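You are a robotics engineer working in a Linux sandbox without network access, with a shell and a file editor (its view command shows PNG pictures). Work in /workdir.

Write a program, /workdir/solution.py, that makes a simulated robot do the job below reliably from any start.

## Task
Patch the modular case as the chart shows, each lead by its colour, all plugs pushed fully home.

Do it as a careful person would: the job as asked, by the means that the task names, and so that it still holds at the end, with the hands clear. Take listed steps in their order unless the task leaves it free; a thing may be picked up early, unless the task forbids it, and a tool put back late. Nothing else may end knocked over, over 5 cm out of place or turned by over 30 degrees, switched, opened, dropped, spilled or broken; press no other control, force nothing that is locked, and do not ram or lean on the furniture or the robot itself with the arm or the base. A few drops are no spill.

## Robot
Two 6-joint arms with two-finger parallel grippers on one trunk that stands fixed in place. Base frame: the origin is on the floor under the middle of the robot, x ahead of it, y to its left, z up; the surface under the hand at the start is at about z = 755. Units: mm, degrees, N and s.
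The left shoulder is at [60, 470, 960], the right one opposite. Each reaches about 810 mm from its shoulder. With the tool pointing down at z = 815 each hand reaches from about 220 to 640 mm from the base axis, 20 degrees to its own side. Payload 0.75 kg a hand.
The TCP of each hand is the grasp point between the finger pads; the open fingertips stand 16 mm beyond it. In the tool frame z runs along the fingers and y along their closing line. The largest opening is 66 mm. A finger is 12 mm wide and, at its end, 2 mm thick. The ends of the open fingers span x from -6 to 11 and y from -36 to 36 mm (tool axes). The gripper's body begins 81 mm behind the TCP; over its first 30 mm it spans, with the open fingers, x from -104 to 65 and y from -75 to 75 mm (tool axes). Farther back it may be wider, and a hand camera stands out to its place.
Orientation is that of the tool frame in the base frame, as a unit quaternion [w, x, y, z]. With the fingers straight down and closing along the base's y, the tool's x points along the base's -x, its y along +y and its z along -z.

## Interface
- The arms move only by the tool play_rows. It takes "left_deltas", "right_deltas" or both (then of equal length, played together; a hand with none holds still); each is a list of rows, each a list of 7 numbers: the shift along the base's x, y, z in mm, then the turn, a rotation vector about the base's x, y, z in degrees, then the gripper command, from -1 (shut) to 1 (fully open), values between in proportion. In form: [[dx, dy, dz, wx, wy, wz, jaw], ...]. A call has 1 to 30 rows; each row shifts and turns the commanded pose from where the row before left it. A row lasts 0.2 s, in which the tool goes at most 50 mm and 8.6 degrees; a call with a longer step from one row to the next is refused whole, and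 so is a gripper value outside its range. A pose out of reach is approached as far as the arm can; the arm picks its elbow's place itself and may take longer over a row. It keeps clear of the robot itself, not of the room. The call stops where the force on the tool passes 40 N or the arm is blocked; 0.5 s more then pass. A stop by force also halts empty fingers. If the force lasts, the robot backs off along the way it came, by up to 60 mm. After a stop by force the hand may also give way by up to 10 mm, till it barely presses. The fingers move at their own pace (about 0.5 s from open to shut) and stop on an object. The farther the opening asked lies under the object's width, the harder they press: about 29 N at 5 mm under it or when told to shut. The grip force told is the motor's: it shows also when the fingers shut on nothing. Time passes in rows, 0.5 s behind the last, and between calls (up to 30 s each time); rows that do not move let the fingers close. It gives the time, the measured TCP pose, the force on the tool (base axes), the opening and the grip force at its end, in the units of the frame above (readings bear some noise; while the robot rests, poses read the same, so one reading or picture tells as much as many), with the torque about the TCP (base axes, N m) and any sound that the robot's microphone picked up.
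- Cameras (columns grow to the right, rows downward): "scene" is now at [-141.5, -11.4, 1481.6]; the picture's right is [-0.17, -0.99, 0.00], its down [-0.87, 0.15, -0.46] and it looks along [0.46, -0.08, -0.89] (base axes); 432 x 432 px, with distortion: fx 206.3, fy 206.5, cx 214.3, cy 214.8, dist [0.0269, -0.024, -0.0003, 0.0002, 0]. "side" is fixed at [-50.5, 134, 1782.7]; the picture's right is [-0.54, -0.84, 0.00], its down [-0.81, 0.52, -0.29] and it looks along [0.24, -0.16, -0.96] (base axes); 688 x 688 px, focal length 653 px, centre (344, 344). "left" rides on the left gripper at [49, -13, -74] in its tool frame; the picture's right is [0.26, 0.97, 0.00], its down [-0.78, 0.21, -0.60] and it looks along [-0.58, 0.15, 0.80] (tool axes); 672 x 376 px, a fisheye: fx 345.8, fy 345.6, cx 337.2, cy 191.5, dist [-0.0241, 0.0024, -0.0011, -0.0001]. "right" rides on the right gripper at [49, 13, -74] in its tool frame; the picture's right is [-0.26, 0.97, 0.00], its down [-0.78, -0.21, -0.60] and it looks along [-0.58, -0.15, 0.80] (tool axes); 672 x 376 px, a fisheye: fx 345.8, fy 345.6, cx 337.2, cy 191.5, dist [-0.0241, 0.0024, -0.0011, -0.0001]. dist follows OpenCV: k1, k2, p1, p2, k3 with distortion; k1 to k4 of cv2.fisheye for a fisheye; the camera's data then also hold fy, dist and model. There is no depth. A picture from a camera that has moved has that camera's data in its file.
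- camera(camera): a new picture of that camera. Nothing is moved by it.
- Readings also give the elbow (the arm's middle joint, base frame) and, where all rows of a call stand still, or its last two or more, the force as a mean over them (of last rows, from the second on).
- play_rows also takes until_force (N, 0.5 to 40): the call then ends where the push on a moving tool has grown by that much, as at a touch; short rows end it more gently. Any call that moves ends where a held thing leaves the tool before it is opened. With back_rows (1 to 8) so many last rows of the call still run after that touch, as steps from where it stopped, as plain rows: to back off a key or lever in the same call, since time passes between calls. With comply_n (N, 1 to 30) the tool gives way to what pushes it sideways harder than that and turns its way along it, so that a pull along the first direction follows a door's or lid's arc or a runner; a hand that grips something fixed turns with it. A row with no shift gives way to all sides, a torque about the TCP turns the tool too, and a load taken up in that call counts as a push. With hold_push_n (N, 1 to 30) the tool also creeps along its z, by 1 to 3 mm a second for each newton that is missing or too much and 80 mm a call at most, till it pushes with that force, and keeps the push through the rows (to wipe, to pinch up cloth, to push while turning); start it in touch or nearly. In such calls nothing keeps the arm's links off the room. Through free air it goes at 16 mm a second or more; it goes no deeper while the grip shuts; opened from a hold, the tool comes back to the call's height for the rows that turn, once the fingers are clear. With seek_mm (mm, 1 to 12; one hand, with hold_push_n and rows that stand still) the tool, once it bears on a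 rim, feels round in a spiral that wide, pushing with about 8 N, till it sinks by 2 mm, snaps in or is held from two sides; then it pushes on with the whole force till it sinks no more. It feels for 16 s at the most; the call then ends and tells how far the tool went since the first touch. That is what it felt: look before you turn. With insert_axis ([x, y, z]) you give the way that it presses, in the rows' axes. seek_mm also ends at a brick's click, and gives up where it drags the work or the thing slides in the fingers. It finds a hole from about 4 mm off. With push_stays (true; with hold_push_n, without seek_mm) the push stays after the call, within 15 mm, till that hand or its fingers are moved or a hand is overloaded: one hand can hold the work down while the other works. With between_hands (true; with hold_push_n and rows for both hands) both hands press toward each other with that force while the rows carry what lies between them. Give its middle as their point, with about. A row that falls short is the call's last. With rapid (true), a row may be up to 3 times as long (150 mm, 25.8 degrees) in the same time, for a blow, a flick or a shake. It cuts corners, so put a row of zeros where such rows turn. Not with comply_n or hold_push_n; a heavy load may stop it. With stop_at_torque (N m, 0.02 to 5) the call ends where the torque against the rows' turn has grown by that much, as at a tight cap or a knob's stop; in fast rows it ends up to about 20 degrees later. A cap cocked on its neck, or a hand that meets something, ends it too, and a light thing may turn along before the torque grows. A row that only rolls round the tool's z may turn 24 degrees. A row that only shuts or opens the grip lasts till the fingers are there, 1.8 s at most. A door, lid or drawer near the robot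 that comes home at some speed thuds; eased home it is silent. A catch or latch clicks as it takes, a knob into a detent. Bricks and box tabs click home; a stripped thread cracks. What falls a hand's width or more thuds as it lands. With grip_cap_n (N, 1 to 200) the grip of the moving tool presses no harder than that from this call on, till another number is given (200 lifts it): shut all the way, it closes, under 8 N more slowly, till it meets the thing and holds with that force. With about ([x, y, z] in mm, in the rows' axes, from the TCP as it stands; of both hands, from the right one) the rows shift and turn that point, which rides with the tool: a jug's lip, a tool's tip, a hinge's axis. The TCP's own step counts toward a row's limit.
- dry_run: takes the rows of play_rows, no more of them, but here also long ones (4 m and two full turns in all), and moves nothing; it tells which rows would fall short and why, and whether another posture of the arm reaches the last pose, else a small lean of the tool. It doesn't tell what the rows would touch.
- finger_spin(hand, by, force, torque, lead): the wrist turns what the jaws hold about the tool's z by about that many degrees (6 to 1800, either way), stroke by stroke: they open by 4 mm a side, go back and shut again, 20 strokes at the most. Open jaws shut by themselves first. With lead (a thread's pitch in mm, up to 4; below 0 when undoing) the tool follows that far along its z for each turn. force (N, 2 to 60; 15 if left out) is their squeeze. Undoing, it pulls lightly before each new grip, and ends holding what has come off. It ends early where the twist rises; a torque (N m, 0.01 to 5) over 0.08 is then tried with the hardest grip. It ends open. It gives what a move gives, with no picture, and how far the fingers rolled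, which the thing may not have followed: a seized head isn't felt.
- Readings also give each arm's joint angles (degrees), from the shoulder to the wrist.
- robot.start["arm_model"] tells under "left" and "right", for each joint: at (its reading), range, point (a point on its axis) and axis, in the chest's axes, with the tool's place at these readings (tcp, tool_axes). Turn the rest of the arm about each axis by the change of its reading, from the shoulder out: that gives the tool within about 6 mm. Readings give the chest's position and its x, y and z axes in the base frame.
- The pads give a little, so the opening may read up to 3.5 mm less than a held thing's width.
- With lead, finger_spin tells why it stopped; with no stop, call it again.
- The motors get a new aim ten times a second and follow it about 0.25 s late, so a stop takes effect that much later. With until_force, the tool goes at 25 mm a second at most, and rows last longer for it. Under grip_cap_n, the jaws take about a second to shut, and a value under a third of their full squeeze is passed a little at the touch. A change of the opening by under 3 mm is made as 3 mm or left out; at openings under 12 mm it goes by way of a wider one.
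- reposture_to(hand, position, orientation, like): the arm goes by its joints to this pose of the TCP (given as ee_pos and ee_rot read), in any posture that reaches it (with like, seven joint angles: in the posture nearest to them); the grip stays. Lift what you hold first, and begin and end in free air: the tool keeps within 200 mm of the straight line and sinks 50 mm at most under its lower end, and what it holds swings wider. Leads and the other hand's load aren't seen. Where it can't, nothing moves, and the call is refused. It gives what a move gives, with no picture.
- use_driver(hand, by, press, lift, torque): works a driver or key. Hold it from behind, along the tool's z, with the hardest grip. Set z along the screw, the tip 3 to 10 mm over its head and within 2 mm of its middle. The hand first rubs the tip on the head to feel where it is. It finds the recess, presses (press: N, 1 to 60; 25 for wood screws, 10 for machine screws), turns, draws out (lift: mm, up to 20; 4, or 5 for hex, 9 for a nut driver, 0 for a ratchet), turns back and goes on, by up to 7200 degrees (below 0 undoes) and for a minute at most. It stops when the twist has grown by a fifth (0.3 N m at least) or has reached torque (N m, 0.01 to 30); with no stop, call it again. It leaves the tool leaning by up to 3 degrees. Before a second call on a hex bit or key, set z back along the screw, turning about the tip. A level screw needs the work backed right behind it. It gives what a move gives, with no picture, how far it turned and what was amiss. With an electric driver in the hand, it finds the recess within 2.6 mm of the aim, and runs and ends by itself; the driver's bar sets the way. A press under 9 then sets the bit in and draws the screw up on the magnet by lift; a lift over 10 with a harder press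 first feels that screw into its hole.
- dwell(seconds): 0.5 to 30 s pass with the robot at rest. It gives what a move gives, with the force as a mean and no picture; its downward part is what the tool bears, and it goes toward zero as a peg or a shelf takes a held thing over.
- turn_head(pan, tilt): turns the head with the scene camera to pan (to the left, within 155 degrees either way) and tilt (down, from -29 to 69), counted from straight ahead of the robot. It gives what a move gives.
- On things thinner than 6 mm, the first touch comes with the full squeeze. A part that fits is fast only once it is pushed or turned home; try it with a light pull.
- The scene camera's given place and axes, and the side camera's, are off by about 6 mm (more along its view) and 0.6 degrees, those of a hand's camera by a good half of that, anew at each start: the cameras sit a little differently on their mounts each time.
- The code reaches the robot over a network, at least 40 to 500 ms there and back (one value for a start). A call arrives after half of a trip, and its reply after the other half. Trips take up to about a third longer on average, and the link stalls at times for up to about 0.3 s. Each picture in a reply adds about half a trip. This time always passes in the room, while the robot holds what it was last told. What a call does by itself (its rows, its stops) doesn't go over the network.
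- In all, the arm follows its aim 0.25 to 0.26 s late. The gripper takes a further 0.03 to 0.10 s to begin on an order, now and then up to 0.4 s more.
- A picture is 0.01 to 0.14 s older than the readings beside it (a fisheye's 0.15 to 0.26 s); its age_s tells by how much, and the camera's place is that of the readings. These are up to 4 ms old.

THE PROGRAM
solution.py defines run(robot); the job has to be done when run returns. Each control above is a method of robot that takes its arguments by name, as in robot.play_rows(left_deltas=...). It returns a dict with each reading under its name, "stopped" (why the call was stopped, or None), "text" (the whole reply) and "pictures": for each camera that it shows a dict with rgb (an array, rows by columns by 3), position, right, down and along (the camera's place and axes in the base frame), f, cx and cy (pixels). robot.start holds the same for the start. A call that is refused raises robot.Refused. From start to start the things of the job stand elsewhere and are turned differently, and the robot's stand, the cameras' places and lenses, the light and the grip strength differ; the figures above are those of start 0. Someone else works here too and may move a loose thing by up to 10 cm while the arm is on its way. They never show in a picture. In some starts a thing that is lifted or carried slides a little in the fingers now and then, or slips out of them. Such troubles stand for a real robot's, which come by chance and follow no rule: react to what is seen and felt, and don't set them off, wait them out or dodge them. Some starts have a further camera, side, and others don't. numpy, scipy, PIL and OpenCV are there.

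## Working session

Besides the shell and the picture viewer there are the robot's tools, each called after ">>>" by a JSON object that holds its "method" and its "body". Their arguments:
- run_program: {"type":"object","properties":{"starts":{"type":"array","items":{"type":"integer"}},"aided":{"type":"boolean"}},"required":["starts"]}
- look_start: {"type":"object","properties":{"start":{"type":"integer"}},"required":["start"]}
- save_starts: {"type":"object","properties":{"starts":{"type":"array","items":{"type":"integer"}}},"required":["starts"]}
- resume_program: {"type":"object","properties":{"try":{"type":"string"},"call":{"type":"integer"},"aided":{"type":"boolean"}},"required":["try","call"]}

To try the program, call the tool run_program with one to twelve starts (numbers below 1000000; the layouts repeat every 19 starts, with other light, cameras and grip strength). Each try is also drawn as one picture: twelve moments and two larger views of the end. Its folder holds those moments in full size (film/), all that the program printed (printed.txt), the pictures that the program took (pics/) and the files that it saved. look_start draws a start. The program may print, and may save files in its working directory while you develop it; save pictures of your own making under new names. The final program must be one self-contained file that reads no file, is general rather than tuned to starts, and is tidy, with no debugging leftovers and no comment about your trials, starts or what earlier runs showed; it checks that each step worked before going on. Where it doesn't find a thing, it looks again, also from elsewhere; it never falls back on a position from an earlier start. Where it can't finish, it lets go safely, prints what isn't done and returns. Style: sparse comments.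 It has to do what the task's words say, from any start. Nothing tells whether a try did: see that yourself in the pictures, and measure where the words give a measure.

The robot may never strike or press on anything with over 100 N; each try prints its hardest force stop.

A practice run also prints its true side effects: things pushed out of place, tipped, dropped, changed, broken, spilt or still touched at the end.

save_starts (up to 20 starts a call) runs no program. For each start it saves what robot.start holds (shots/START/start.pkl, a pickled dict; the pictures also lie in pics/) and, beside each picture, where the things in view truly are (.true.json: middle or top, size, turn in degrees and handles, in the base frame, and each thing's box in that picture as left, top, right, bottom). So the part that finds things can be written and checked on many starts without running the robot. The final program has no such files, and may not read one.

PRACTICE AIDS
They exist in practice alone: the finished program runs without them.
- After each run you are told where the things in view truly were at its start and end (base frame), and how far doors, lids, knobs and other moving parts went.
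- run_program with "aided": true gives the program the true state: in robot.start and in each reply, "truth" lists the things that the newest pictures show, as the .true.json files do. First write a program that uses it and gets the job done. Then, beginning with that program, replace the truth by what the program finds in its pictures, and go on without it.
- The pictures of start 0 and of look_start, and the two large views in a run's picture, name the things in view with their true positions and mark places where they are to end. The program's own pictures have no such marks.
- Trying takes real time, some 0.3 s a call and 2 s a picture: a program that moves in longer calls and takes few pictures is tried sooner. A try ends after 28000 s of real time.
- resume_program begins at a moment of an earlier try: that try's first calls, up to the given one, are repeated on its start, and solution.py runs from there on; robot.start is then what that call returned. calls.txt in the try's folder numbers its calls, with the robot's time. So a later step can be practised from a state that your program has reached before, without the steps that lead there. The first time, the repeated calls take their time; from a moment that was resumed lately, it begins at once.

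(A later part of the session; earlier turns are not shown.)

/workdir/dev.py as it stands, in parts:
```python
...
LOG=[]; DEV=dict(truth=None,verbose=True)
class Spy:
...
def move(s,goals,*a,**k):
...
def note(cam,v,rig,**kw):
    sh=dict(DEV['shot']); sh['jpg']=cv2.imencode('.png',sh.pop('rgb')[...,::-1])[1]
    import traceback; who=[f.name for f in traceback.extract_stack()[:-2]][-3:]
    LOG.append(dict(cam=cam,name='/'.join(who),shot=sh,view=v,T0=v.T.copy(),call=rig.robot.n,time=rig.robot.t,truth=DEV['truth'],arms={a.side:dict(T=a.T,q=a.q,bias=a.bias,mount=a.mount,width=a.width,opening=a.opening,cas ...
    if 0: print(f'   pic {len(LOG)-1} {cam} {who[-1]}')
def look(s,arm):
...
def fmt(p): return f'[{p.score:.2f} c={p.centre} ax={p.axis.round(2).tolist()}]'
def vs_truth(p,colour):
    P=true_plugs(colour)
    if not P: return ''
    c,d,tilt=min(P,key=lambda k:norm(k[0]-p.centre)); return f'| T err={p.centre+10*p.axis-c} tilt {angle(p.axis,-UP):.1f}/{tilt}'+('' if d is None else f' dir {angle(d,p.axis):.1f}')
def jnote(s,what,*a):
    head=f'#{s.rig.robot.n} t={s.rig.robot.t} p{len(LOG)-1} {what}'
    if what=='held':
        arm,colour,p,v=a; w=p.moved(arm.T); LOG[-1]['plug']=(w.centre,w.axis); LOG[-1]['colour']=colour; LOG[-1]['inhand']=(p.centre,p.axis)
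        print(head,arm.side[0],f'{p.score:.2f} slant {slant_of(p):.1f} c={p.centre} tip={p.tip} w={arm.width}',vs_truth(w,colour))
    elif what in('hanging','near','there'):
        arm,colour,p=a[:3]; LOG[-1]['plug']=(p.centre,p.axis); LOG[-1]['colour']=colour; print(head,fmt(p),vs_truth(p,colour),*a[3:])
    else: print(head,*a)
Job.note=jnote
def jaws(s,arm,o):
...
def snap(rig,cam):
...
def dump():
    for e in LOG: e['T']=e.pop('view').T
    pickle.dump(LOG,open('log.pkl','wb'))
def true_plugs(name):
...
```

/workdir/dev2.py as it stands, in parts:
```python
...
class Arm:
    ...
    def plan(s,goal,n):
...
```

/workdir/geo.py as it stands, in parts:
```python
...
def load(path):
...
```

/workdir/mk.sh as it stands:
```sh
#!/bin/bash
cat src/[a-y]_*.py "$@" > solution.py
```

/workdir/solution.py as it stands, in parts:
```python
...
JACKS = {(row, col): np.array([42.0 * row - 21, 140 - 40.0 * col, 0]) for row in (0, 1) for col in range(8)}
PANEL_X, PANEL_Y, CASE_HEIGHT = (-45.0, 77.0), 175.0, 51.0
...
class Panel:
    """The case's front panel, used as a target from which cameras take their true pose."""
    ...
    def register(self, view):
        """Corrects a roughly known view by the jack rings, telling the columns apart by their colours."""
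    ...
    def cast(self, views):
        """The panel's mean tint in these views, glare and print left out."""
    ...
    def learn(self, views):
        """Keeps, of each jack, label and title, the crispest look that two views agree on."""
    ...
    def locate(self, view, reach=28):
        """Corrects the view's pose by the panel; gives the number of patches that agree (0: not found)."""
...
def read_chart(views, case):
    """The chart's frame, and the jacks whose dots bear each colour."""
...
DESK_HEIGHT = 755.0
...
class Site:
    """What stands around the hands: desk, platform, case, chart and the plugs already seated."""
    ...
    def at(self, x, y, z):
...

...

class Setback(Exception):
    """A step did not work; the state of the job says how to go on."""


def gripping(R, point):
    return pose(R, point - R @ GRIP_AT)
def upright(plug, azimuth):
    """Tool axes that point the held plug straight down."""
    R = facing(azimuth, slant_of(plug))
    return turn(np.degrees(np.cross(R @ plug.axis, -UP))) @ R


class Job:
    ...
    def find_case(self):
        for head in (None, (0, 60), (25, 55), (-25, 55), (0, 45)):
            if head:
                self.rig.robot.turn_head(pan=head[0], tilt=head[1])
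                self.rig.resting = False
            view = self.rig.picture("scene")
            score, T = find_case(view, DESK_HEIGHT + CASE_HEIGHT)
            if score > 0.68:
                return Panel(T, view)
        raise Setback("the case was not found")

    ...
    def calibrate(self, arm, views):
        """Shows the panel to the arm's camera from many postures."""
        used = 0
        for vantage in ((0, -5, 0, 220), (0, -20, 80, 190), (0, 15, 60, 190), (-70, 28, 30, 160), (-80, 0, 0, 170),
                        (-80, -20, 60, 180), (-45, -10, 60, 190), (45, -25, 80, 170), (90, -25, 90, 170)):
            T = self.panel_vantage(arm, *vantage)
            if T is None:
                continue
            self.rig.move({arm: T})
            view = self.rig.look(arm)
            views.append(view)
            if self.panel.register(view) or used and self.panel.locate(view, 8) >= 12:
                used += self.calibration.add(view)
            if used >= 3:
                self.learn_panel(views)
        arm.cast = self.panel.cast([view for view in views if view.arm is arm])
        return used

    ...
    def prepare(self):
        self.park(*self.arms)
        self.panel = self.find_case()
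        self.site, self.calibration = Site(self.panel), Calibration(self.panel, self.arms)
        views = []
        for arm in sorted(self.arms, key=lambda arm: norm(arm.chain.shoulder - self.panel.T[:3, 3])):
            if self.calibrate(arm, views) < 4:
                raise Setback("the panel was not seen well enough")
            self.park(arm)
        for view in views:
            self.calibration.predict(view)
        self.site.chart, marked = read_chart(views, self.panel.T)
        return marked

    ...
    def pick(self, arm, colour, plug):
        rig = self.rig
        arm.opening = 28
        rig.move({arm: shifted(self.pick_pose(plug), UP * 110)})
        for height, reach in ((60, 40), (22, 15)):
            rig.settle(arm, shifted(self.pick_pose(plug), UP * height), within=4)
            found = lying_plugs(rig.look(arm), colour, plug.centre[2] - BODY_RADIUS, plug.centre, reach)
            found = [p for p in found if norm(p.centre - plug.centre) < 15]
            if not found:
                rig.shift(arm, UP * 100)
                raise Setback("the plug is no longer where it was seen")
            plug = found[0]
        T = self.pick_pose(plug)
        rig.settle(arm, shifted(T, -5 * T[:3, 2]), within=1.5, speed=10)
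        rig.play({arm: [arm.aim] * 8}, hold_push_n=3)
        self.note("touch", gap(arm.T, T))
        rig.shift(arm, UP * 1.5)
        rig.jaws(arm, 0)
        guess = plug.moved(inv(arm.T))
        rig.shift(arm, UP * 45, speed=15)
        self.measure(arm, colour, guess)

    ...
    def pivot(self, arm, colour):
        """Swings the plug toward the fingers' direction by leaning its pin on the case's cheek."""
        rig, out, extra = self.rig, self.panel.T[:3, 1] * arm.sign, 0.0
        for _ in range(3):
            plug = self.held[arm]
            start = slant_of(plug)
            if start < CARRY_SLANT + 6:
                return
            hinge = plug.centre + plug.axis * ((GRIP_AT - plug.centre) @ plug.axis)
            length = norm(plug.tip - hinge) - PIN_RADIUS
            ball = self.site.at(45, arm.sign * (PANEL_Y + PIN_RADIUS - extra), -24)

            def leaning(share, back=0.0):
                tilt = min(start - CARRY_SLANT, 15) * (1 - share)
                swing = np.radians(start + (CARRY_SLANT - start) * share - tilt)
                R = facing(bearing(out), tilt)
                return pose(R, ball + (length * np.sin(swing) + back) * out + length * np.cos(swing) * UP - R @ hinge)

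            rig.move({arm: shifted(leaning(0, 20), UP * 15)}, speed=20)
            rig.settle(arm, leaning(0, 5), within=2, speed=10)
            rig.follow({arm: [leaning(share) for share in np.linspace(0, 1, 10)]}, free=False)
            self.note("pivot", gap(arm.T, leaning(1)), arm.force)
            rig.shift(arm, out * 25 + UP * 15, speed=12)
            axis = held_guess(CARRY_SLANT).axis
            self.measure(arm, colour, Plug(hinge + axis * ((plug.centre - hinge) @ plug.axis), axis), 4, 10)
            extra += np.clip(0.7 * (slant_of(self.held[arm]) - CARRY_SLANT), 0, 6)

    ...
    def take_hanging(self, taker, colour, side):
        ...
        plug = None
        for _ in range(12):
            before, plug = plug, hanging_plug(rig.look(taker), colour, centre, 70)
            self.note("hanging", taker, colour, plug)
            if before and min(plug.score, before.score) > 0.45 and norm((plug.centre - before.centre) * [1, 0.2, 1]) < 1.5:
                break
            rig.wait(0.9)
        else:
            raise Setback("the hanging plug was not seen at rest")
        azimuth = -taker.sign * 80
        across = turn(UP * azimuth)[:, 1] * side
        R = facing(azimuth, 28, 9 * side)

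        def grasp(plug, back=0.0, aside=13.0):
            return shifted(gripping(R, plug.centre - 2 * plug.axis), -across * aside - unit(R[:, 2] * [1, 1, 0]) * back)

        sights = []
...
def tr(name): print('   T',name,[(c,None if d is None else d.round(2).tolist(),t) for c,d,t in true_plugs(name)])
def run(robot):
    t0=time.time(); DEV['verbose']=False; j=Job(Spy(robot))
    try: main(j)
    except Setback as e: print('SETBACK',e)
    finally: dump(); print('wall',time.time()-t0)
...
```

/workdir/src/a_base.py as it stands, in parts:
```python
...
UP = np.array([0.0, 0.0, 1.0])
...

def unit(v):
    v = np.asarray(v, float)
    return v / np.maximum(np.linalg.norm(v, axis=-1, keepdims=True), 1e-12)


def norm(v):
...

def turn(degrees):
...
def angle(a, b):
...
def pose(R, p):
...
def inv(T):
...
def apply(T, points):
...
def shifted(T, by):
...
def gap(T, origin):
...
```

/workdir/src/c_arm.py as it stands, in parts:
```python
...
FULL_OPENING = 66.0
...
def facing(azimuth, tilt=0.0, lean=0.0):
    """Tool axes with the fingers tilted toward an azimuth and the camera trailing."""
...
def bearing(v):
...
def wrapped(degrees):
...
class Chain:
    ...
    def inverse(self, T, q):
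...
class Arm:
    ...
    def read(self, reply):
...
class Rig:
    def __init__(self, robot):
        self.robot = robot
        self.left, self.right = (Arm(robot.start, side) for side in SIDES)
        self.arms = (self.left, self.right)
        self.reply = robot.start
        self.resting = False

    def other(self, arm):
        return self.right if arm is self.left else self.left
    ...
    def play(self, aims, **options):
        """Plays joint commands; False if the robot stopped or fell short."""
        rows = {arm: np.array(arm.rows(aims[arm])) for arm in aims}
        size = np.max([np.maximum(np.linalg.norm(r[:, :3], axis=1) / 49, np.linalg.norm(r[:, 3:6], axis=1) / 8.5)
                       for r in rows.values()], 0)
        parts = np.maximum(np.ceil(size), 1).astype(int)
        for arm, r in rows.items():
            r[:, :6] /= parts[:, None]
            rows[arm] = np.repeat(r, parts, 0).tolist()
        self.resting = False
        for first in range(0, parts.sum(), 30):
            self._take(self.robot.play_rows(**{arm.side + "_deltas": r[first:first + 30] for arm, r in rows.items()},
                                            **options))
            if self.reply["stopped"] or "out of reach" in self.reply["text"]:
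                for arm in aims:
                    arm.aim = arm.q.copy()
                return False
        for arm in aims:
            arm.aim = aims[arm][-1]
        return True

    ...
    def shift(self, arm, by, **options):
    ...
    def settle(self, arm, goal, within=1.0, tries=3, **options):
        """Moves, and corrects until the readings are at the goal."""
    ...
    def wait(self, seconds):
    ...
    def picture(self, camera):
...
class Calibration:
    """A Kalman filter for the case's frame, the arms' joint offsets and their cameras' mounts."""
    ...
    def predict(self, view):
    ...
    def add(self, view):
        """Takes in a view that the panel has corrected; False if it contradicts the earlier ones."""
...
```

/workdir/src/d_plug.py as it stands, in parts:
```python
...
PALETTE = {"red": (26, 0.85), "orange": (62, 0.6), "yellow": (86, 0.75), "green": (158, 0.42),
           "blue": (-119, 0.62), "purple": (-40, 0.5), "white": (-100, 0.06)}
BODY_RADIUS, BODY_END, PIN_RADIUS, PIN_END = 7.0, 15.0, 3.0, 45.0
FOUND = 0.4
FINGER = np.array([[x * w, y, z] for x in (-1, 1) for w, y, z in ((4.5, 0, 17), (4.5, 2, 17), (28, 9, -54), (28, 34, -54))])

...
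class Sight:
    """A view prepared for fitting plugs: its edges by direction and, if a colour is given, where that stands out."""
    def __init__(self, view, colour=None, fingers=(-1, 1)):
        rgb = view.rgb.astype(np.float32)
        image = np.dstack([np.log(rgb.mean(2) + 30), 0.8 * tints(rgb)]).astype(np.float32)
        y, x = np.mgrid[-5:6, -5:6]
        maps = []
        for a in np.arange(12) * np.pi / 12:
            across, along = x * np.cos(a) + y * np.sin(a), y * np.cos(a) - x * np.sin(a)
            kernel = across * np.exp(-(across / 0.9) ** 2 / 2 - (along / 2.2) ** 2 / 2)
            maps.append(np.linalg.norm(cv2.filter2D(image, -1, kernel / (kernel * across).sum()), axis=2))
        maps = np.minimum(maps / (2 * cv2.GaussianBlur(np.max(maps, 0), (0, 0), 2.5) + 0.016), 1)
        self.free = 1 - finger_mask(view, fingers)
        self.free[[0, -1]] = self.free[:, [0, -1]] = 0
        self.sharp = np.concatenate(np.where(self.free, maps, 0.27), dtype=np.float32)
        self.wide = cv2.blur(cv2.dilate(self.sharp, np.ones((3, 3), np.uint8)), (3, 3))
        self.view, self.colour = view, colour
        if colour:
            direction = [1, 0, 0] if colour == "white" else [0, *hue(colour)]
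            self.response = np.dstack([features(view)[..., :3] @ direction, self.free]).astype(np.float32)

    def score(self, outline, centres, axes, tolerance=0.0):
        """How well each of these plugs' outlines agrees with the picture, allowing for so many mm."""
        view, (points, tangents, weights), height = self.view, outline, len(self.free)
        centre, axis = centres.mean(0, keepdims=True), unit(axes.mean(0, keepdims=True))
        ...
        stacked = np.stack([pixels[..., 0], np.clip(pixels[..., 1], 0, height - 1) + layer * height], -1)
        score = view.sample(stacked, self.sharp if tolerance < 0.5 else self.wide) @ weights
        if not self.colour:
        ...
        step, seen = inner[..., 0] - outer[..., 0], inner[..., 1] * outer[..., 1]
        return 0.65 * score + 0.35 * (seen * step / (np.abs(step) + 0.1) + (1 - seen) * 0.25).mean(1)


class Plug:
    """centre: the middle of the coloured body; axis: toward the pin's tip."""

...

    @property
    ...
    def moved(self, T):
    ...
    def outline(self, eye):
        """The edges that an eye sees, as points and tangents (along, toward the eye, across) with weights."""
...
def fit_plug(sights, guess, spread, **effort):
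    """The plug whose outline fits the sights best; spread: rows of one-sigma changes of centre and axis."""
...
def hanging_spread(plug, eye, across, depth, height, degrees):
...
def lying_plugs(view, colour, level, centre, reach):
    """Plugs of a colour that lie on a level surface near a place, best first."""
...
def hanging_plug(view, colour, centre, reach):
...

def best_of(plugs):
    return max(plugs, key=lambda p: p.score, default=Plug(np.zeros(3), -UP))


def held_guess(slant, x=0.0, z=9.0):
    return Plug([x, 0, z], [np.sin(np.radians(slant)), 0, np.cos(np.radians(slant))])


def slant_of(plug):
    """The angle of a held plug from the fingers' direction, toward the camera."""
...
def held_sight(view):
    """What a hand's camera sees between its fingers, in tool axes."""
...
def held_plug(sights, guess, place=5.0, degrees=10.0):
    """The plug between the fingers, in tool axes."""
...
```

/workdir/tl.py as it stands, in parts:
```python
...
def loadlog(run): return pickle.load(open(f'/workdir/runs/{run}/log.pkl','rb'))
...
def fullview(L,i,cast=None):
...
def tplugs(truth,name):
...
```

```bash
cd /workdir; python3 - <<'E'
s=open('src/d_plug.py').read()
s=s.replace("FOUND = 0.4\n","FOUND = 0.43\n")
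s=s.replace("self.sharp = np.concatenate(np.where(self.free, maps, 0.27), dtype=np.float32)","self.sharp = np.concatenate(np.where(self.free, maps, 0.27) * 255).astype(np.uint8)")
s=s.replace("else self.wide) @ weights","else self.wide) @ weights / 255")
s=s.replace('''def best_of(''','''def standing_plug(sight, jack, depth, play=1.0):
    """The plug in a jack, looked for with its tip about so deep under the panel."""
    guess, tip = Plug(jack + UP * (PIN_END - depth), -UP), np.radians(play)
    spread = [[0, 0, 6, 0, 0, 0], [0.6, 0, 0, 0, 0, 0], [0, 0.6, 0, 0, 0, 0], [-20 * tip, 0, 0, tip, 0, 0], [0, -20 * tip, 0, 0, tip, 0]]
    return fit_plug([sight], guess, spread, first=2000, size=150, seeds=3)


def best_of(''')
s=s.replace("def held_guess(slant, x=0.0, z=9.0):","def held_guess(slant, x=1.0, z=13.0):")
open('src/d_plug.py','w').write(s)
s=open('src/a_base.py').read()
s=s.replace('''def unit(v):''','''class Setback(Exception):
    """A step did not work; the state of the job says how to go on."""


def unit(v):''',1)
open('src/a_base.py','w').write(s)
s=open('src/c_arm.py').read()
s=s.replace('''        """Plays joint commands; False if the robot stopped or fell short."""''','''        """Plays joint commands; False if the robot fell short or stopped at a touch that was asked for."""''')
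s=s.replace('''            if self.reply["stopped"] or "out of reach" in self.reply["text"]:
                for arm in aims:
                    arm.aim = arm.q.copy()
                return False
''','''            self.heard += "".join(line for line in self.reply["text"].splitlines() if line.startswith("heard"))
            stopped = self.reply["stopped"]
            if stopped or "out of reach" in self.reply["text"]:
                for arm in aims:
                    arm.aim = arm.q.copy()
                if stopped and ("until_force" not in options or "left the tool" in self.reply["text"]):
                    raise Setback(f"the robot stopped: {stopped}")
                return False
''')
s=s.replace('''        self.resting = False

    def other''','''        self.resting, self.heard = False, ""

    def other''')
open('src/c_arm.py','w').write(s)
E
cat > src/g_job.py <<'E'


PICK_TILT, CARRY_SLANT = -25.0, 25.0
HANG_HEIGHT = 1165.0
HOME_DEPTH, PARKED_DEPTH = 29.0, 16.0
GOOD_GRIP = held_guess(CARRY_SLANT)
PAD = np.array([0.0, 0.0, 12.0])
HOLDING_WIDTH = 10.5


def gripping(R, point):
    return pose(R, point - R @ PAD)


def upright(plug, azimuth):
    """Tool axes that point the held plug straight down."""
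    R = facing(azimuth, slant_of(plug))
    return turn(np.degrees(np.cross(R @ plug.axis, -UP))) @ R


class Job:
    def __init__(self, robot):
        self.rig = Rig(robot)
        self.arms = self.rig.arms
        self.held, self.sights, self.loose = {}, {}, {}

    # Getting to know the place

    def withdraw(self, *arms):
        self.rig.move({arm: pose(facing(-arm.sign * 40, 10), [230, arm.sign * 330, 1050]) for arm in arms})

    def find_case(self):
        for head in (None, (0, 60), (25, 55), (-25, 55), (0, 45)):
            if head:
                self.rig.robot.turn_head(pan=head[0], tilt=head[1])
                self.rig.resting = False
            view = self.rig.picture("scene")
            score, T = find_case(view, DESK_HEIGHT + CASE_HEIGHT)
            if score > 0.68:
                return Panel(T, view)
        raise Setback("the case was not found")

    def panel_vantage(self, arm, azimuth, tilt, y, height):
        R = facing(arm.sign * azimuth, tilt)
        sight = R @ unit([-0.42, 0, 0.9])
        for y in range(y, y + 200, 20):
            T = pose(R, self.site.at(5, arm.sign * y, 0) + sight * height / sight[2] - R @ [49, 0, -74])
            T[2, 3] = max(T[2, 3], self.panel.T[2, 3] + 80)
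            if self.site.merit(arm, T, FULL_OPENING) > 6:
                return T
        return None

    def calibrate(self, arm, views):
        """Shows the panel to the arm's camera from many postures."""
        used = 0
        for vantage in ((0, -5, 0, 220), (0, -20, 80, 190), (0, 15, 60, 190), (-70, 28, 30, 160), (-80, 0, 0, 170),
                        (-80, -20, 60, 180), (-45, -10, 60, 190), (45, -25, 80, 170), (90, -25, 90, 170)):
            T = self.panel_vantage(arm, *vantage)
            if T is None:
                continue
            self.rig.move({arm: T})
            view = self.rig.look(arm)
            views.append(view)
            if self.panel.register(view) or used and self.panel.locate(view, 8) >= 12:
                used += self.calibration.add(view)
            if used >= 3:
                self.learn_panel(views)
        arm.cast = self.panel.cast([view for view in views if view.arm is arm])
        return used

    def learn_panel(self, views):
        for view in views:
            self.calibration.predict(view)
        self.panel.learn([view for view in views if self.panel.register(view)][:9])

    def prepare(self):
        self.withdraw(*self.arms)
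        self.panel = self.find_case()
        self.site, self.calibration = Site(self.panel), Calibration(self.panel, self.arms)
        views = []
        for arm in sorted(self.arms, key=lambda arm: norm(arm.chain.shoulder - self.panel.T[:3, 3])):
            if self.calibrate(arm, views) < 4:
                raise Setback("the panel was not seen well enough")
            self.survey(arm, PALETTE)
            self.withdraw(arm)
        for view in views:
            self.calibration.predict(view)
        self.site.chart, marked = read_chart(views, self.panel.T)
        return marked

    # Picking a plug up

    def survey(self, arm, colours):
        """Notes the plugs that lie on the desk at the arm's end of the case."""
        self.rig.move({arm: pose(facing(arm.sign * 90, PICK_TILT), self.site.at(50, arm.sign * 310, 125))})
        view = self.rig.look(arm)
        for colour in colours:
            found = lying_plugs(view, colour, self.site.desk, self.site.at(45, arm.sign * 280, 0), 200)
            self.loose[colour] = self.loose.get(colour, []) + found

    def pick_pose(self, plug):
        return gripping(facing(bearing(plug.axis) + 180, PICK_TILT), plug.centre - 2 * plug.axis)

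    def easiest(self, plugs, arms):
        """Of plugs of one colour, an end of the likeliest lead, and the arm to take it with."""
        best = max(plugs, key=lambda p: p.score - norm(p.centre - self.panel.T[:3, 3]) / 2000)
        ends = [p for p in plugs if norm(p.centre - best.centre) < 200 and p.score > best.score - 0.1]
        merit, arm, plug = max(((self.site.merit(arm, self.pick_pose(p), 28) + p.score, arm, p) for p in ends for arm in arms),
                               key=lambda option: option[0])
        if merit < 1:
            raise Setback("the lead lies where no hand can take it")
        return arm, plug

    def fetch(self, colour):
        rig = self.rig
        for arm in self.arms:
            if not self.loose.get(colour):
                self.survey(arm, [colour])
                self.withdraw(arm)
        if not self.loose.get(colour):
            raise Setback("the lead was not found")
        arm, plug = self.easiest(self.loose.pop(colour), self.arms)
        level, arm.opening, sights = plug.centre[2] - BODY_RADIUS, 28, []
        rig.move({arm: shifted(self.pick_pose(plug), UP * 130)})
        for height, reach in ((60, 40), (22, 15)):
            rig.settle(arm, shifted(self.pick_pose(plug), UP * height), within=4)
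            view = rig.look(arm)
            found = [p for p in lying_plugs(view, colour, level, plug.centre, reach) if norm(p.centre - plug.centre) < 15]
            if not found:
                raise Setback("the plug is no longer where it was seen")
            plug = found[0]
            sights.append(Sight(view, colour))
        self.note("lying", arm, colour, plug)
        T = self.pick_pose(plug)
        for height in (9, 4, 1.5, 0):
            rig.move({arm: shifted(T, UP * height)}, speed=8)
            self.note("down", height, gap(arm.T, T), arm.force)
        self.grip(arm, plug)
        rig.shift(arm, UP * 45, speed=15)
        self.measure(arm)

    def grip(self, arm, plug):
        self.rig.jaws(arm, 0)
        if arm.width < HOLDING_WIDTH:
            raise Setback("the fingers missed the plug")
        self.held[arm], self.sights[arm] = plug.moved(inv(arm.T)), []

    def release(self, arm):
        self.held.pop(arm, None)
        self.rig.jaws(arm, 26)

    def measure(self, arm, place=3.0, degrees=6.0):
        """Finds how the plug sits in the fingers, by earlier pictures too unless it has slid; gives the view."""
        view = self.rig.look(arm)
        sight = held_sight(view)
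        plug = held_plug([sight], self.held[arm], place, degrees)
        if plug.score < 0.55:
            plug = best_of([plug] + [held_plug([sight], held_guess(slant), 6, 12) for slant in (20, 50)])
        sights, alone = self.sights[arm][-2:] + [sight], plug
        if len(sights) > 1:
            joint = held_plug(sights, self.held[arm], 1.5, 3)
            plug, sights = (joint, sights) if sight.rate(joint) > plug.score - 0.05 else (plug, [sight])
        self.note("held", arm, plug, alone, len(sights))
        if arm.width < HOLDING_WIDTH or plug.score < 0.36:
            raise Setback("the plug is not seen in the fingers")
        self.held[arm], self.sights[arm] = plug, sights
        return view

    def pivot(self, arm):
        """Swings the plug toward the fingers' direction by leaning its pin on the case's cheek."""
        rig, out, extra = self.rig, self.panel.T[:3, 1] * arm.sign, 4.0
        for _ in range(3):
            plug = self.held[arm]
            start = slant_of(plug)
            if start < CARRY_SLANT + 7:
                return
            hinge = plug.centre + plug.axis * ((PAD - plug.centre) @ plug.axis)
            length = norm(plug.tip - hinge) - PIN_RADIUS
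            ball = self.site.at(45, arm.sign * (PANEL_Y + PIN_RADIUS), -24)

            def leaning(share, back):
                tilt = min(start - CARRY_SLANT, 15) * (1 - share)
                swing = np.radians(start + (CARRY_SLANT - start) * share - tilt)
                R = facing(bearing(out), tilt)
                return pose(R, ball + (length * np.sin(swing) + back) * out + length * np.cos(swing) * UP - R @ hinge)

            rig.move({arm: shifted(leaning(0, 20), UP * 15)}, speed=20)
            rig.settle(arm, leaning(0, 5), within=2, speed=10)
            rig.follow({arm: [leaning(share, -extra) for share in np.linspace(0, 1, 10)]}, free=False)
            self.note("pivot", gap(arm.T, leaning(1, 0)), arm.force)
            rig.shift(arm, out * 25 + UP * 15, speed=12)
            self.held[arm], self.sights[arm] = Plug(hinge + GOOD_GRIP.axis * ((plug.centre - hinge) @ plug.axis), GOOD_GRIP.axis), []
            self.measure(arm, 4, 10)
            extra += np.clip(0.4 * (slant_of(self.held[arm]) - CARRY_SLANT), 0, 4)

    # Taking the hanging end

    def station(self, holder):
        return np.array([min(135, self.panel.T[0, 3] - 175), holder.sign * 50, HANG_HEIGHT])

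    def hang(self, holder):
        """Lifts the lead by its one end and lets the other end hang before the free hand."""
        rig, s, station = self.rig, holder.sign, self.station(holder)
        taker = rig.other(holder)
        taker.opening = FULL_OPENING
        goals = {taker: pose(facing(s * 80, 28), [station[0] - 10, -s * 130, 960])}
        if wrapped(bearing(-holder.T[:3, 0]) * s) > -20:
            over = holder.T[:2, 3] + [-20, s * 60]
            rig.move({holder: pose(facing(s * 90, 0), [*over, 900])}, speed=20)
            rig.move({holder: pose(facing(s * 60, 0), [*over, HANG_HEIGHT])}, speed=25, eased=True)
            rig.move({holder: pose(facing(-s * 20, 15), [station[0], s * 230, HANG_HEIGHT]), **goals}, eased=True)
            goals = {}
        else:
            rig.shift(holder, UP * (HANG_HEIGHT - holder.T[2, 3]), speed=15)
        rig.move({holder: pose(facing(-s * 80, slant_of(self.held[holder])), station)}, eased=True)
        if goals:
            rig.move(goals)

    def take_hanging(self, taker, colour):
        rig, holder = self.rig, self.rig.other(taker)
        centre = holder.T[:3, 3] - 55 * unit(holder.T[:3, 0] * [1, 1, 0]) - 262 * UP
        plug = None
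        for _ in range(12):
            before, plug = plug, hanging_plug(rig.look(taker), colour, centre, 70)
            self.note("hanging", taker, colour, plug, plug.centre - centre)
            if before and min(plug.score, before.score) > FOUND and norm((plug.centre - before.centre) * [1, 0.2, 1]) < 1.5:
                break
            rig.wait(0.9)
        else:
            raise Setback("the hanging plug was not seen at rest")
        azimuth = -taker.sign * 80
        side = -np.sign((plug.centre - centre) @ holder.T[:3, 1]) * np.sign(holder.T[:3, 1] @ turn(UP * azimuth)[:, 1])
        across, R = turn(UP * azimuth)[:, 1] * side, facing(azimuth, CARRY_SLANT + 2, 9 * side)

        def grasp(plug, back=0.0, aside=13.0):
            return shifted(gripping(R, plug.centre - 3 * plug.axis), -across * aside - unit(R[:, 2] * [1, 1, 0]) * back)

        sights = []
        for back, aside in ((70, 35), (45, -5)):
            rig.move({taker: grasp(plug, back, aside)}, speed=15)
            view = rig.look(taker)
            sights.append(Sight(view, colour))
            plug = fit_plug(sights, plug, hanging_spread(plug, view.eye, 4, 8, 3, 4), first=6000, size=200, seeds=3)
            plug = best_of([plug, fit_plug(sights[-1:], plug, hanging_spread(plug, view.eye, 3, 4, 2, 3), first=4000, size=200, seeds=3)])
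            self.note("near", taker, colour, plug)
        rig.move({taker: grasp(plug, 25)}, speed=10)
        rig.settle(taker, grasp(plug), within=1.5, speed=6)
        view = rig.look(taker)
        plug = fit_plug([Sight(view, colour)], plug, hanging_spread(plug, view.eye, 4, 4, 2, 3), first=6000, size=200, seeds=3)
        self.note("there", taker, colour, plug, plug.moved(inv(taker.T)).centre, side)
        self.grip(taker, plug)
        x = self.station(holder)[0] + 10
        rig.move({arm: pose(facing(-arm.sign * 70, 26), [x, arm.sign * 90, 960]) for arm in self.arms}, speed=15)
        self.measure(taker, 4, 8)
        self.measure(holder)

    # Plugging in

    def over_jack(self, plug, key, azimuth, height):
        """The tool's pose with the tip of the plug so high over a jack."""
        R = upright(plug, azimuth)
        return pose(R, self.panel.jack(key) + UP * height - R @ plug.tip)

    def approach(self, arm, key):
        """The merit of the best way for an arm to plug a jack, and its azimuth."""
        def merit(azimuth):
            room = self.site.merit(arm, self.over_jack(self.held.get(arm, GOOD_GRIP), key, azimuth, -HOME_DEPTH), 26, key)
            return room - abs(azimuth + arm.sign * 70) / 20 * np.clip(room / 10, 0, 1)
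        return max((merit(azimuth), azimuth) for azimuth in -arm.sign * np.arange(10, 125, 10))

    def enter(self, arm, key, azimuth):
        """Brings the pin's tip into a jack; gives how far the readings are off there."""
        rig, jack, drift = self.rig, self.panel.jack(key), np.zeros(3)

        def lower(height, **options):
            rig.move({arm: shifted(self.over_jack(self.held[arm], key, azimuth, height), -drift)}, **options)
            miss = apply(arm.T, self.held[arm].tip) + drift - jack
            self.note("lower", height, miss, arm.force, arm.heading)
            return miss

        for attempt in range(4):
            for height in (25, 10):
                lower(height, speed=12)
                view = self.measure(arm, 2, 3)
                view.slack = (1.5, 0.3)
                count = self.panel.locate(view, 5)
                if count:
                    tip = apply(arm.T, self.held[arm].tip)
                    drift = apply(view.T @ inv(view.expected), tip) - tip
                self.note("drift", count, drift)
            for height in (6, 3, 2, 1.5, 1, 1):
                if norm(lower(height)[:2]) < 0.6 and height < 4:
                    break
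            lower(-6, speed=3, free=False)
            self.measure(arm, 2, 3)
            depth = jack[2] - apply(arm.T, self.held[arm].tip)[2] - drift[2]
            self.note("entered", depth)
            if depth > 3:
                return drift
        raise Setback("the pin did not go into its jack")

    def insert(self, arm, colour, key, home=True):
        rig, jack = self.rig, self.panel.jack(key)
        merit, azimuth = self.approach(arm, key)
        self.note("insert", arm.side, colour, key, azimuth, merit, home)
        other, goals = rig.other(arm), {arm: self.over_jack(self.held[arm], key, azimuth, 100)}
        if other in self.held:
            goals[other] = pose(facing(-other.sign * 65, 26), [self.panel.T[0, 3] - 125, jack[1] + other.sign * 150, 915])
        rig.move(goals, speed=20)
        drift = self.enter(arm, key, azimuth)
        rig.heard = ""
        for depth in (15, 22, 27, 30, 32, 34, 36) if home else (PARKED_DEPTH,):
            rig.move({arm: shifted(self.over_jack(self.held[arm], key, azimuth, -depth), -drift)}, speed=4, free=False)
            self.note("push", depth, apply(arm.T, self.held[arm].tip) + drift - jack, arm.force, rig.heard)
            if rig.heard:
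                break
        self.measure(arm)
        self.release(arm)
        self.site.seated[key] = colour
        rig.shift(arm, -arm.T[:3, 2] * 45, speed=10)
        plug = standing_plug(Sight(rig.look(arm), colour), jack - drift, HOME_DEPTH if home else PARKED_DEPTH)
        self.note("standing", arm, colour, plug, plug.tip + drift - jack)
        rig.shift(arm, -arm.T[:3, 2] * 110, speed=20)
        self.withdraw(arm)

    def unplug(self, arm, colour, key, depth):
        rig, jack = self.rig, self.panel.jack(key)
        azimuth = self.approach(arm, key)[1]
        T, arm.opening = self.over_jack(GOOD_GRIP, key, azimuth, -depth), 28
        rig.move({arm: shifted(T, -T[:3, 2] * 150)})
        rig.move({arm: shifted(T, -T[:3, 2] * 45)}, speed=15)
        plug = standing_plug(Sight(rig.look(arm), colour), jack, depth, 3)
        self.note("standing", arm, colour, plug, plug.tip - jack)
        if plug.score < FOUND - 0.05:
            del self.site.seated[key]
            raise Setback("the plug is not in its jack")
        T = shifted(T, plug.centre - apply(T, GOOD_GRIP.centre))
        for back in (10, 3, 0):
            rig.move({arm: shifted(T, -T[:3, 2] * back)}, speed=8)
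        self.grip(arm, plug)
        del self.site.seated[key]
        rig.shift(arm, UP * (depth + 10), speed=5, free=False)
        rig.shift(arm, UP * 70, speed=15)
        self.measure(arm)

    # One lead

    def spare_jack(self, keys):
        """A free jack that both arms reach, in which one can leave a plug for the other."""
        def merit(key):
            far = max(norm(JACKS[key] - JACKS[other]) for other in keys)
            return min(*(self.approach(arm, key)[0] for arm in self.arms), 12) - far / 60
        return max((key for key in JACKS if key not in self.site.seated and key not in keys), key=merit)

    def advance(self, colour, keys):
        """Takes the next step for a lead, by where its two ends are."""
        placed = [key for key, c in self.site.seated.items() if c == colour]
        todo = sorted((key for key in keys if key not in placed), key=lambda key: key[1])
        holders = [arm for arm in self.arms if arm in self.held]
        loose = 2 - len(holders) - len(placed)
        if loose == 2:
            self.fetch(colour)
        elif loose == 1 and holders:
            self.pivot(holders[0])
            self.hang(holders[0])
            self.take_hanging(self.rig.other(holders[0]), colour)
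        elif not holders:
            key = min(placed, key=lambda key: key in keys)
            arm = max(self.arms, key=lambda arm: min(self.approach(arm, k)[0] for k in ([key] if loose else [key] + todo)))
            self.unplug(arm, colour, key, HOME_DEPTH if key in keys else PARKED_DEPTH)
        else:
            if len(holders) < len(todo):
                todo = [min(todo, key=lambda key: norm(JACKS[key] - JACKS[placed[0]]))]
            plans = sorted(((self.approach(arm, key)[0], arm, key) for arm, key in zip(holders, todo)), key=lambda plan: plan[0])
            merit, arm, key = plans[0]
            if merit < 2:
                self.insert(arm, colour, self.spare_jack(keys), home=False)
            else:
                self.insert(arm, colour, key)

    def recover(self):
        """Gets the hands into free air and finds out what they still hold."""
        for arm in self.arms:
            if arm not in self.held or arm.width < HOLDING_WIDTH:
                self.release(arm)
            self.rig.shift(arm, UP * max(self.panel.T[2, 3] + 140 - arm.T[2, 3], 0), speed=12)
        for arm in self.arms:
            if arm not in self.held:
                self.withdraw(arm)

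    def patch(self, colour, keys):
        setbacks = 0
        while any(self.site.seated.get(key) != colour for key in keys):
            self.note("state", colour, keys)
            try:
                self.advance(colour, keys)
            except Setback as setback:
                print(f"{colour} lead: {setback}")
                setbacks += 1
                if setbacks > 3:
                    raise
                self.recover()

    def work(self, marked):
        def turn_to_go(colour):
            return sum(row for row, _ in marked[colour]), norm(np.subtract(*(JACKS[key] for key in marked[colour])))
        for colour in sorted(marked, key=turn_to_go):
            self.patch(colour, marked[colour])
E
python3 - <<'E'
s=open('/workdir/src/d_plug.py').read()
s=s.replace('''class Plug:''','''    def rate(self, plug):
        return float(self.score(plug.outline(self.view.eye), plug.centre[None], plug.axis[None])[0])


class Plug:''').replace('''.mean(1)


    def rate''','''.mean(1)

    def rate''')
open('/workdir/src/d_plug.py','w').write(s)
s=open('/workdir/src/g_job.py').read()
s=s.replace("rig.move({holder: pose(facing(-s * 20, 15), [station[0], s * 230, HANG_HEIGHT]), **goals}, eased=True)","rig.move(goals | {holder: pose(facing(-s * 20, 15), [station[0], s * 230, HANG_HEIGHT])}, eased=True)")
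open('/workdir/src/g_job.py','w').write(s)
s=open('/workdir/dev.py').read()
a=s.index('def jnote'); b=s.index('Job.note=jnote')
s=s[:a]+'''class Pk(pickle.Pickler):
    def persistent_id(s,o):
        if isinstance(o,type) and globals().get(o.__name__) is o and o.__module__==__name__: return o.__name__
        if isinstance(o,Spy): return 'spy'
class Upk(pickle.Unpickler):
    def persistent_load(s,n): return DEV['spy'] if n=='spy' else globals()[n]
def checkpoint(j):
    keep=j.sights; j.sights={a:[] for a in keep}
    with open(f'ck_{j.rig.robot.n}.pkl','wb') as f: Pk(f).dump(j)
    j.sights=keep
def jnote(s,what,*a):
    head=f'#{s.rig.robot.n} t={s.rig.robot.t:.0f} p{len(LOG)-1} {what}'
    if what=='state':
        DEV['colour']=a[0]; checkpoint(s); print(head,a[0],[x.side[0] for x in s.held],[k for k,c in s.site.seated.items() if c==a[0]])
    elif what=='held':
        arm,p,alone,n=a; colour=DEV['colour']; w=p.moved(arm.T); LOG[-1]['plug']=(w.centre,w.axis); LOG[-1]['colour']=colour; LOG[-1]['inhand']=(p.centre,p.axis)
        print(head,arm.side[0],f'{p.score:.2f} n{n} slant {slant_of(p):.1f} c={p.centre} tip={p.tip} (alone {alone.score:.2f} {slant_of(alone):.1f} {norm(alone.tip-p.tip):.1f}) w={arm.width}',vs_truth(w,colour))
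    elif what in('hanging','near','there','lying','standing'):
        arm,colour,p=a[:3]; LOG[-1]['plug']=(p.centre,p.axis); LOG[-1]['colour']=colour; print(head,fmt(p),vs_truth(p,colour),*a[3:])
    else: print(head,*a)
'''+s[b:]
s=s.replace("return f'| T err={p.centre+10*p.axis-c} tilt","return f'| T z={c[2]:.0f} err={p.centre+10*p.axis-c} tilt")
s=s.replace("sh['jpg']=cv2.imencode('.png',sh.pop('rgb')[...,::-1])[1]","sh['jpg']=cv2.imencode('.jpg',sh.pop('rgb')[...,::-1],[cv2.IMWRITE_JPEG_QUALITY,98,cv2.IMWRITE_JPEG_SAMPLING_FACTOR,cv2.IMWRITE_JPEG_SAMPLING_FACTOR_444])[1]")
s=s.replace("view=v,T0=v.T.copy()","T=v.T.copy(),T0=v.T.copy()").replace("    for e in LOG: e['T']=e.pop('view').T\n","")
a=s.index('def run(robot)')
s=s[:a]+'''_follow=Rig.follow; STEPS=[]
def follow(s,paths,*a,**k):
    pre={arm:(arm.q.copy(),arm.heading.copy(),arm.aim.copy(),arm.chain.inverse(p[-1],arm.q+arm.bias)-arm.bias) for arm,p in paths.items()}
    try: return _follow(s,paths,*a,**k)
    finally:
        for arm,(q,h,aim,goal) in pre.items(): STEPS.append(dict(n=s.robot.n,side=arm.side,q0=q,h0=h,aim0=aim,goal=goal,q1=arm.q.copy(),h1=arm.heading.copy(),free=k.get('free',True),rows=len(paths[arm]),F=arm.force))
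Rig.follow=follow
class Tee:
    def __init__(s): s.f=open('out.txt','w')
    def write(s,t): s.f.write(t); s.f.flush()
    def flush(s): pass
RESUME=None
def run(robot):
    import sys,traceback
    t0=time.time(); DEV['verbose']=False; spy=Spy(robot); old=sys.stdout; sys.stdout=Tee(); end='ok'
    try:
        if RESUME: j=Upk(open(RESUME,'rb')).load(); spy.n=int(RESUME.split('_')[-1][:-4]); j.rig.resting=False
        else: j=Job(spy)
        main(j)
    except Setback as e: end=f'SETBACK {e}'
    except Exception: end=traceback.format_exc()[-600:]
    finally: print(end); sys.stdout=old; dump(); pickle.dump(STEPS,open('steps.pkl','wb')); print(end,'sim',spy.t,'wall',round(time.time()-t0))
'''
open('/workdir/dev.py','w').write(s)
E
cat > e12.py <<'E'
def main(j):
    j.marked=marked=j.prepare(); print(marked,j.panel.T[:3,3])
    print({c:[fmt(p) for p in P] for c,P in j.loose.items()})
    j.work({c:marked[c] for c in ('orange','white')})
    snap(j.rig,'scene')
E
./mk.sh dev.py e12.py; python3 -m pyflakes solution.py 2>&1 | head; python3 -c "import ast;ast.parse(open('solution.py').read())"; python3 --version
cat > t18.py <<'E'
from tl import *
L=loadlog('012_start0')
for i,col in ((26,'red'),(27,'red'),(50,'white'),(51,'white'),(52,'white'),(53,'white')):
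    v=fullview(L,i); h=L[i]['arms']['left' if col=='red' else 'right']['T']; c=h[:3,3]-55*unit(h[:3,0]*[1,1,0])-262*UP
    t0=time.time(); p=hanging_plug(v,col,c,70); cc,d,t=min(tplugs(L[i]['truth'],col),key=lambda k:norm(k[0]-p.centre)); print(i,round(p.score,2),p.centre-c,p.centre+10*p.axis-cc,round(angle(p.axis,-UP),1),t,round(time.time()-t0,1))
v=fullview(L,42); p=standing_plug(Sight(v,'red'),np.array([332.5,89,807.6]),29); print(p.score,p.tip,p.axis)
E
python3 t18.py; df -h /workdir | tail -1; du -sh runs
```

```text
python3.13: No module named pyflakes
Python 3.13.15
26 0.59 [11.7  19.37 13.84] [-1.43 -1.23  1.45] 5.2 3 0.2
27 0.59 [15.55 28.71  7.96] [ 7.19  9.5  -3.46] 2.3 3 0.3
50 0.59 [ 2.65  3.49 11.19] [-0.1  11.37  2.64] 2.3 3 0.4
51 0.37 [-27.72   0.46  74.6 ] [-37.6   10.59  66.05] 2.7 2 0.4
52 0.57 [ 9.39 -8.12  9.4 ] [-1.06  5.28  1.86] 4.0 3 0.4
53 0.59 [10.09 -8.64  9.04] [2.63 2.77 1.51] 4.0 3 0.4
0.5179565471527623 [333.33  88.9  777.77] [ 0.01  0.02 -1.  ]
/dev/vda        252G  2.4G   79G   3% /
854M	runsTraceback (most recent call last):
  File "<stdin>", line 42, in <module>
ValueError: substring not found
```

```bash
cd /workdir; tail -3 dev.py | cut -c1-100; python3 - <<'E'
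s=open('/workdir/dev.py').read()
a=s.index('def jnote'); b=s.index('Job.note=jnote')
s=s[:a]+'''class Pk(pickle.Pickler):
    def persistent_id(s,o):
        if isinstance(o,type) and globals().get(o.__name__) is o and o.__module__==Job.__module__: return o.__name__
        if isinstance(o,Spy): return 'spy'
class Upk(pickle.Unpickler):
    def persistent_load(s,n): return DEV['spy'] if n=='spy' else globals()[n]
def checkpoint(j):
    keep=j.sights; j.sights={a:[] for a in keep}
    with open(f'ck_{j.rig.robot.n}.pkl','wb') as f: Pk(f).dump(j)
    j.sights=keep
def jnote(s,what,*a):
    head=f'#{s.rig.robot.n} t={s.rig.robot.t:.0f} p{len(LOG)-1} {what}'
    if what=='state':
        DEV['colour']=a[0]; checkpoint(s); print(head,a[0],[x.side[0] for x in s.held],[k for k,c in s.site.seated.items() if c==a[0]])
    elif what=='held':
        arm,p,alone,n=a; colour=DEV['colour']; w=p.moved(arm.T); LOG[-1]['plug']=(w.centre,w.axis); LOG[-1]['colour']=colour; LOG[-1]['inhand']=(p.centre,p.axis)
        print(head,arm.side[0],f'{p.score:.2f} n{n} slant {slant_of(p):.1f} c={p.centre} tip={p.tip} (alone {alone.score:.2f} {slant_of(alone):.1f} {norm(alone.tip-p.tip):.1f}) w={arm.width}',vs_truth(w,colour))
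    elif what in('hanging','near','there','lying','standing'):
        arm,colour,p=a[:3]; LOG[-1]['plug']=(p.centre,p.axis); LOG[-1]['colour']=colour; print(head,fmt(p),vs_truth(p,colour),*a[3:])
    else: print(head,*a)
'''+s[b:]
s=s.replace("return f'| T err={p.centre+10*p.axis-c} tilt","return f'| T z={c[2]:.0f} err={p.centre+10*p.axis-c} tilt")
s=s.replace("sh['jpg']=cv2.imencode('.png',sh.pop('rgb')[...,::-1])[1]","sh['jpg']=cv2.imencode('.jpg',sh.pop('rgb')[...,::-1],[cv2.IMWRITE_JPEG_QUALITY,98,cv2.IMWRITE_JPEG_SAMPLING_FACTOR,cv2.IMWRITE_JPEG_SAMPLING_FACTOR_444])[1]")
s=s.replace("view=v,T0=v.T.copy()","T=v.T.copy(),T0=v.T.copy()").replace("    for e in LOG: e['T']=e.pop('view').T\n","")
s+='''_follow=Rig.follow; STEPS=[]
def follow(s,paths,*a,**k):
    pre={arm:(arm.q.copy(),arm.heading.copy(),arm.aim.copy(),arm.chain.inverse(p[-1],arm.q+arm.bias)-arm.bias) for arm,p in paths.items()}
    try: return _follow(s,paths,*a,**k)
    finally:
        for arm,(q,h,aim,goal) in pre.items(): STEPS.append(dict(n=s.robot.n,side=arm.side,q0=q,h0=h,aim0=aim,goal=goal,q1=arm.q.copy(),h1=arm.heading.copy(),free=k.get('free',True),rows=len(paths[arm]),F=arm.force))
Rig.follow=follow
class Tee:
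    def __init__(s): s.f=open('out.txt','w')
    def write(s,t): s.f.write(t); s.f.flush()
    def flush(s): pass
RESUME=None
def run(robot):
    import sys,traceback
    t0=time.time(); DEV['verbose']=False; spy=Spy(robot); old=sys.stdout; sys.stdout=Tee(); end='ok'
    try:
        if RESUME: j=Upk(open(RESUME,'rb')).load(); spy.n=int(RESUME.split('_')[-1][:-4]); j.rig.resting=False
        else: j=Job(spy)
        main(j)
    except Setback as e: end=f'SETBACK {e}'
    except Exception: end=traceback.format_exc()[-600:]
    finally: print(end); sys.stdout=old; dump(); pickle.dump(STEPS,open('steps.pkl','wb')); print(end,'sim',spy.t,'wall',round(time.time()-t0))
'''
open('/workdir/dev.py','w').write(s)
E
./mk.sh dev.py e12.py; python3 -c "
import solution"
```

```text
        out.append((c,d,t['tilt']))
    return out
def tr(name): print('   T',name,[(c,None if d is None else d.round(2).tolist(),t) for c,d,t in true_
```

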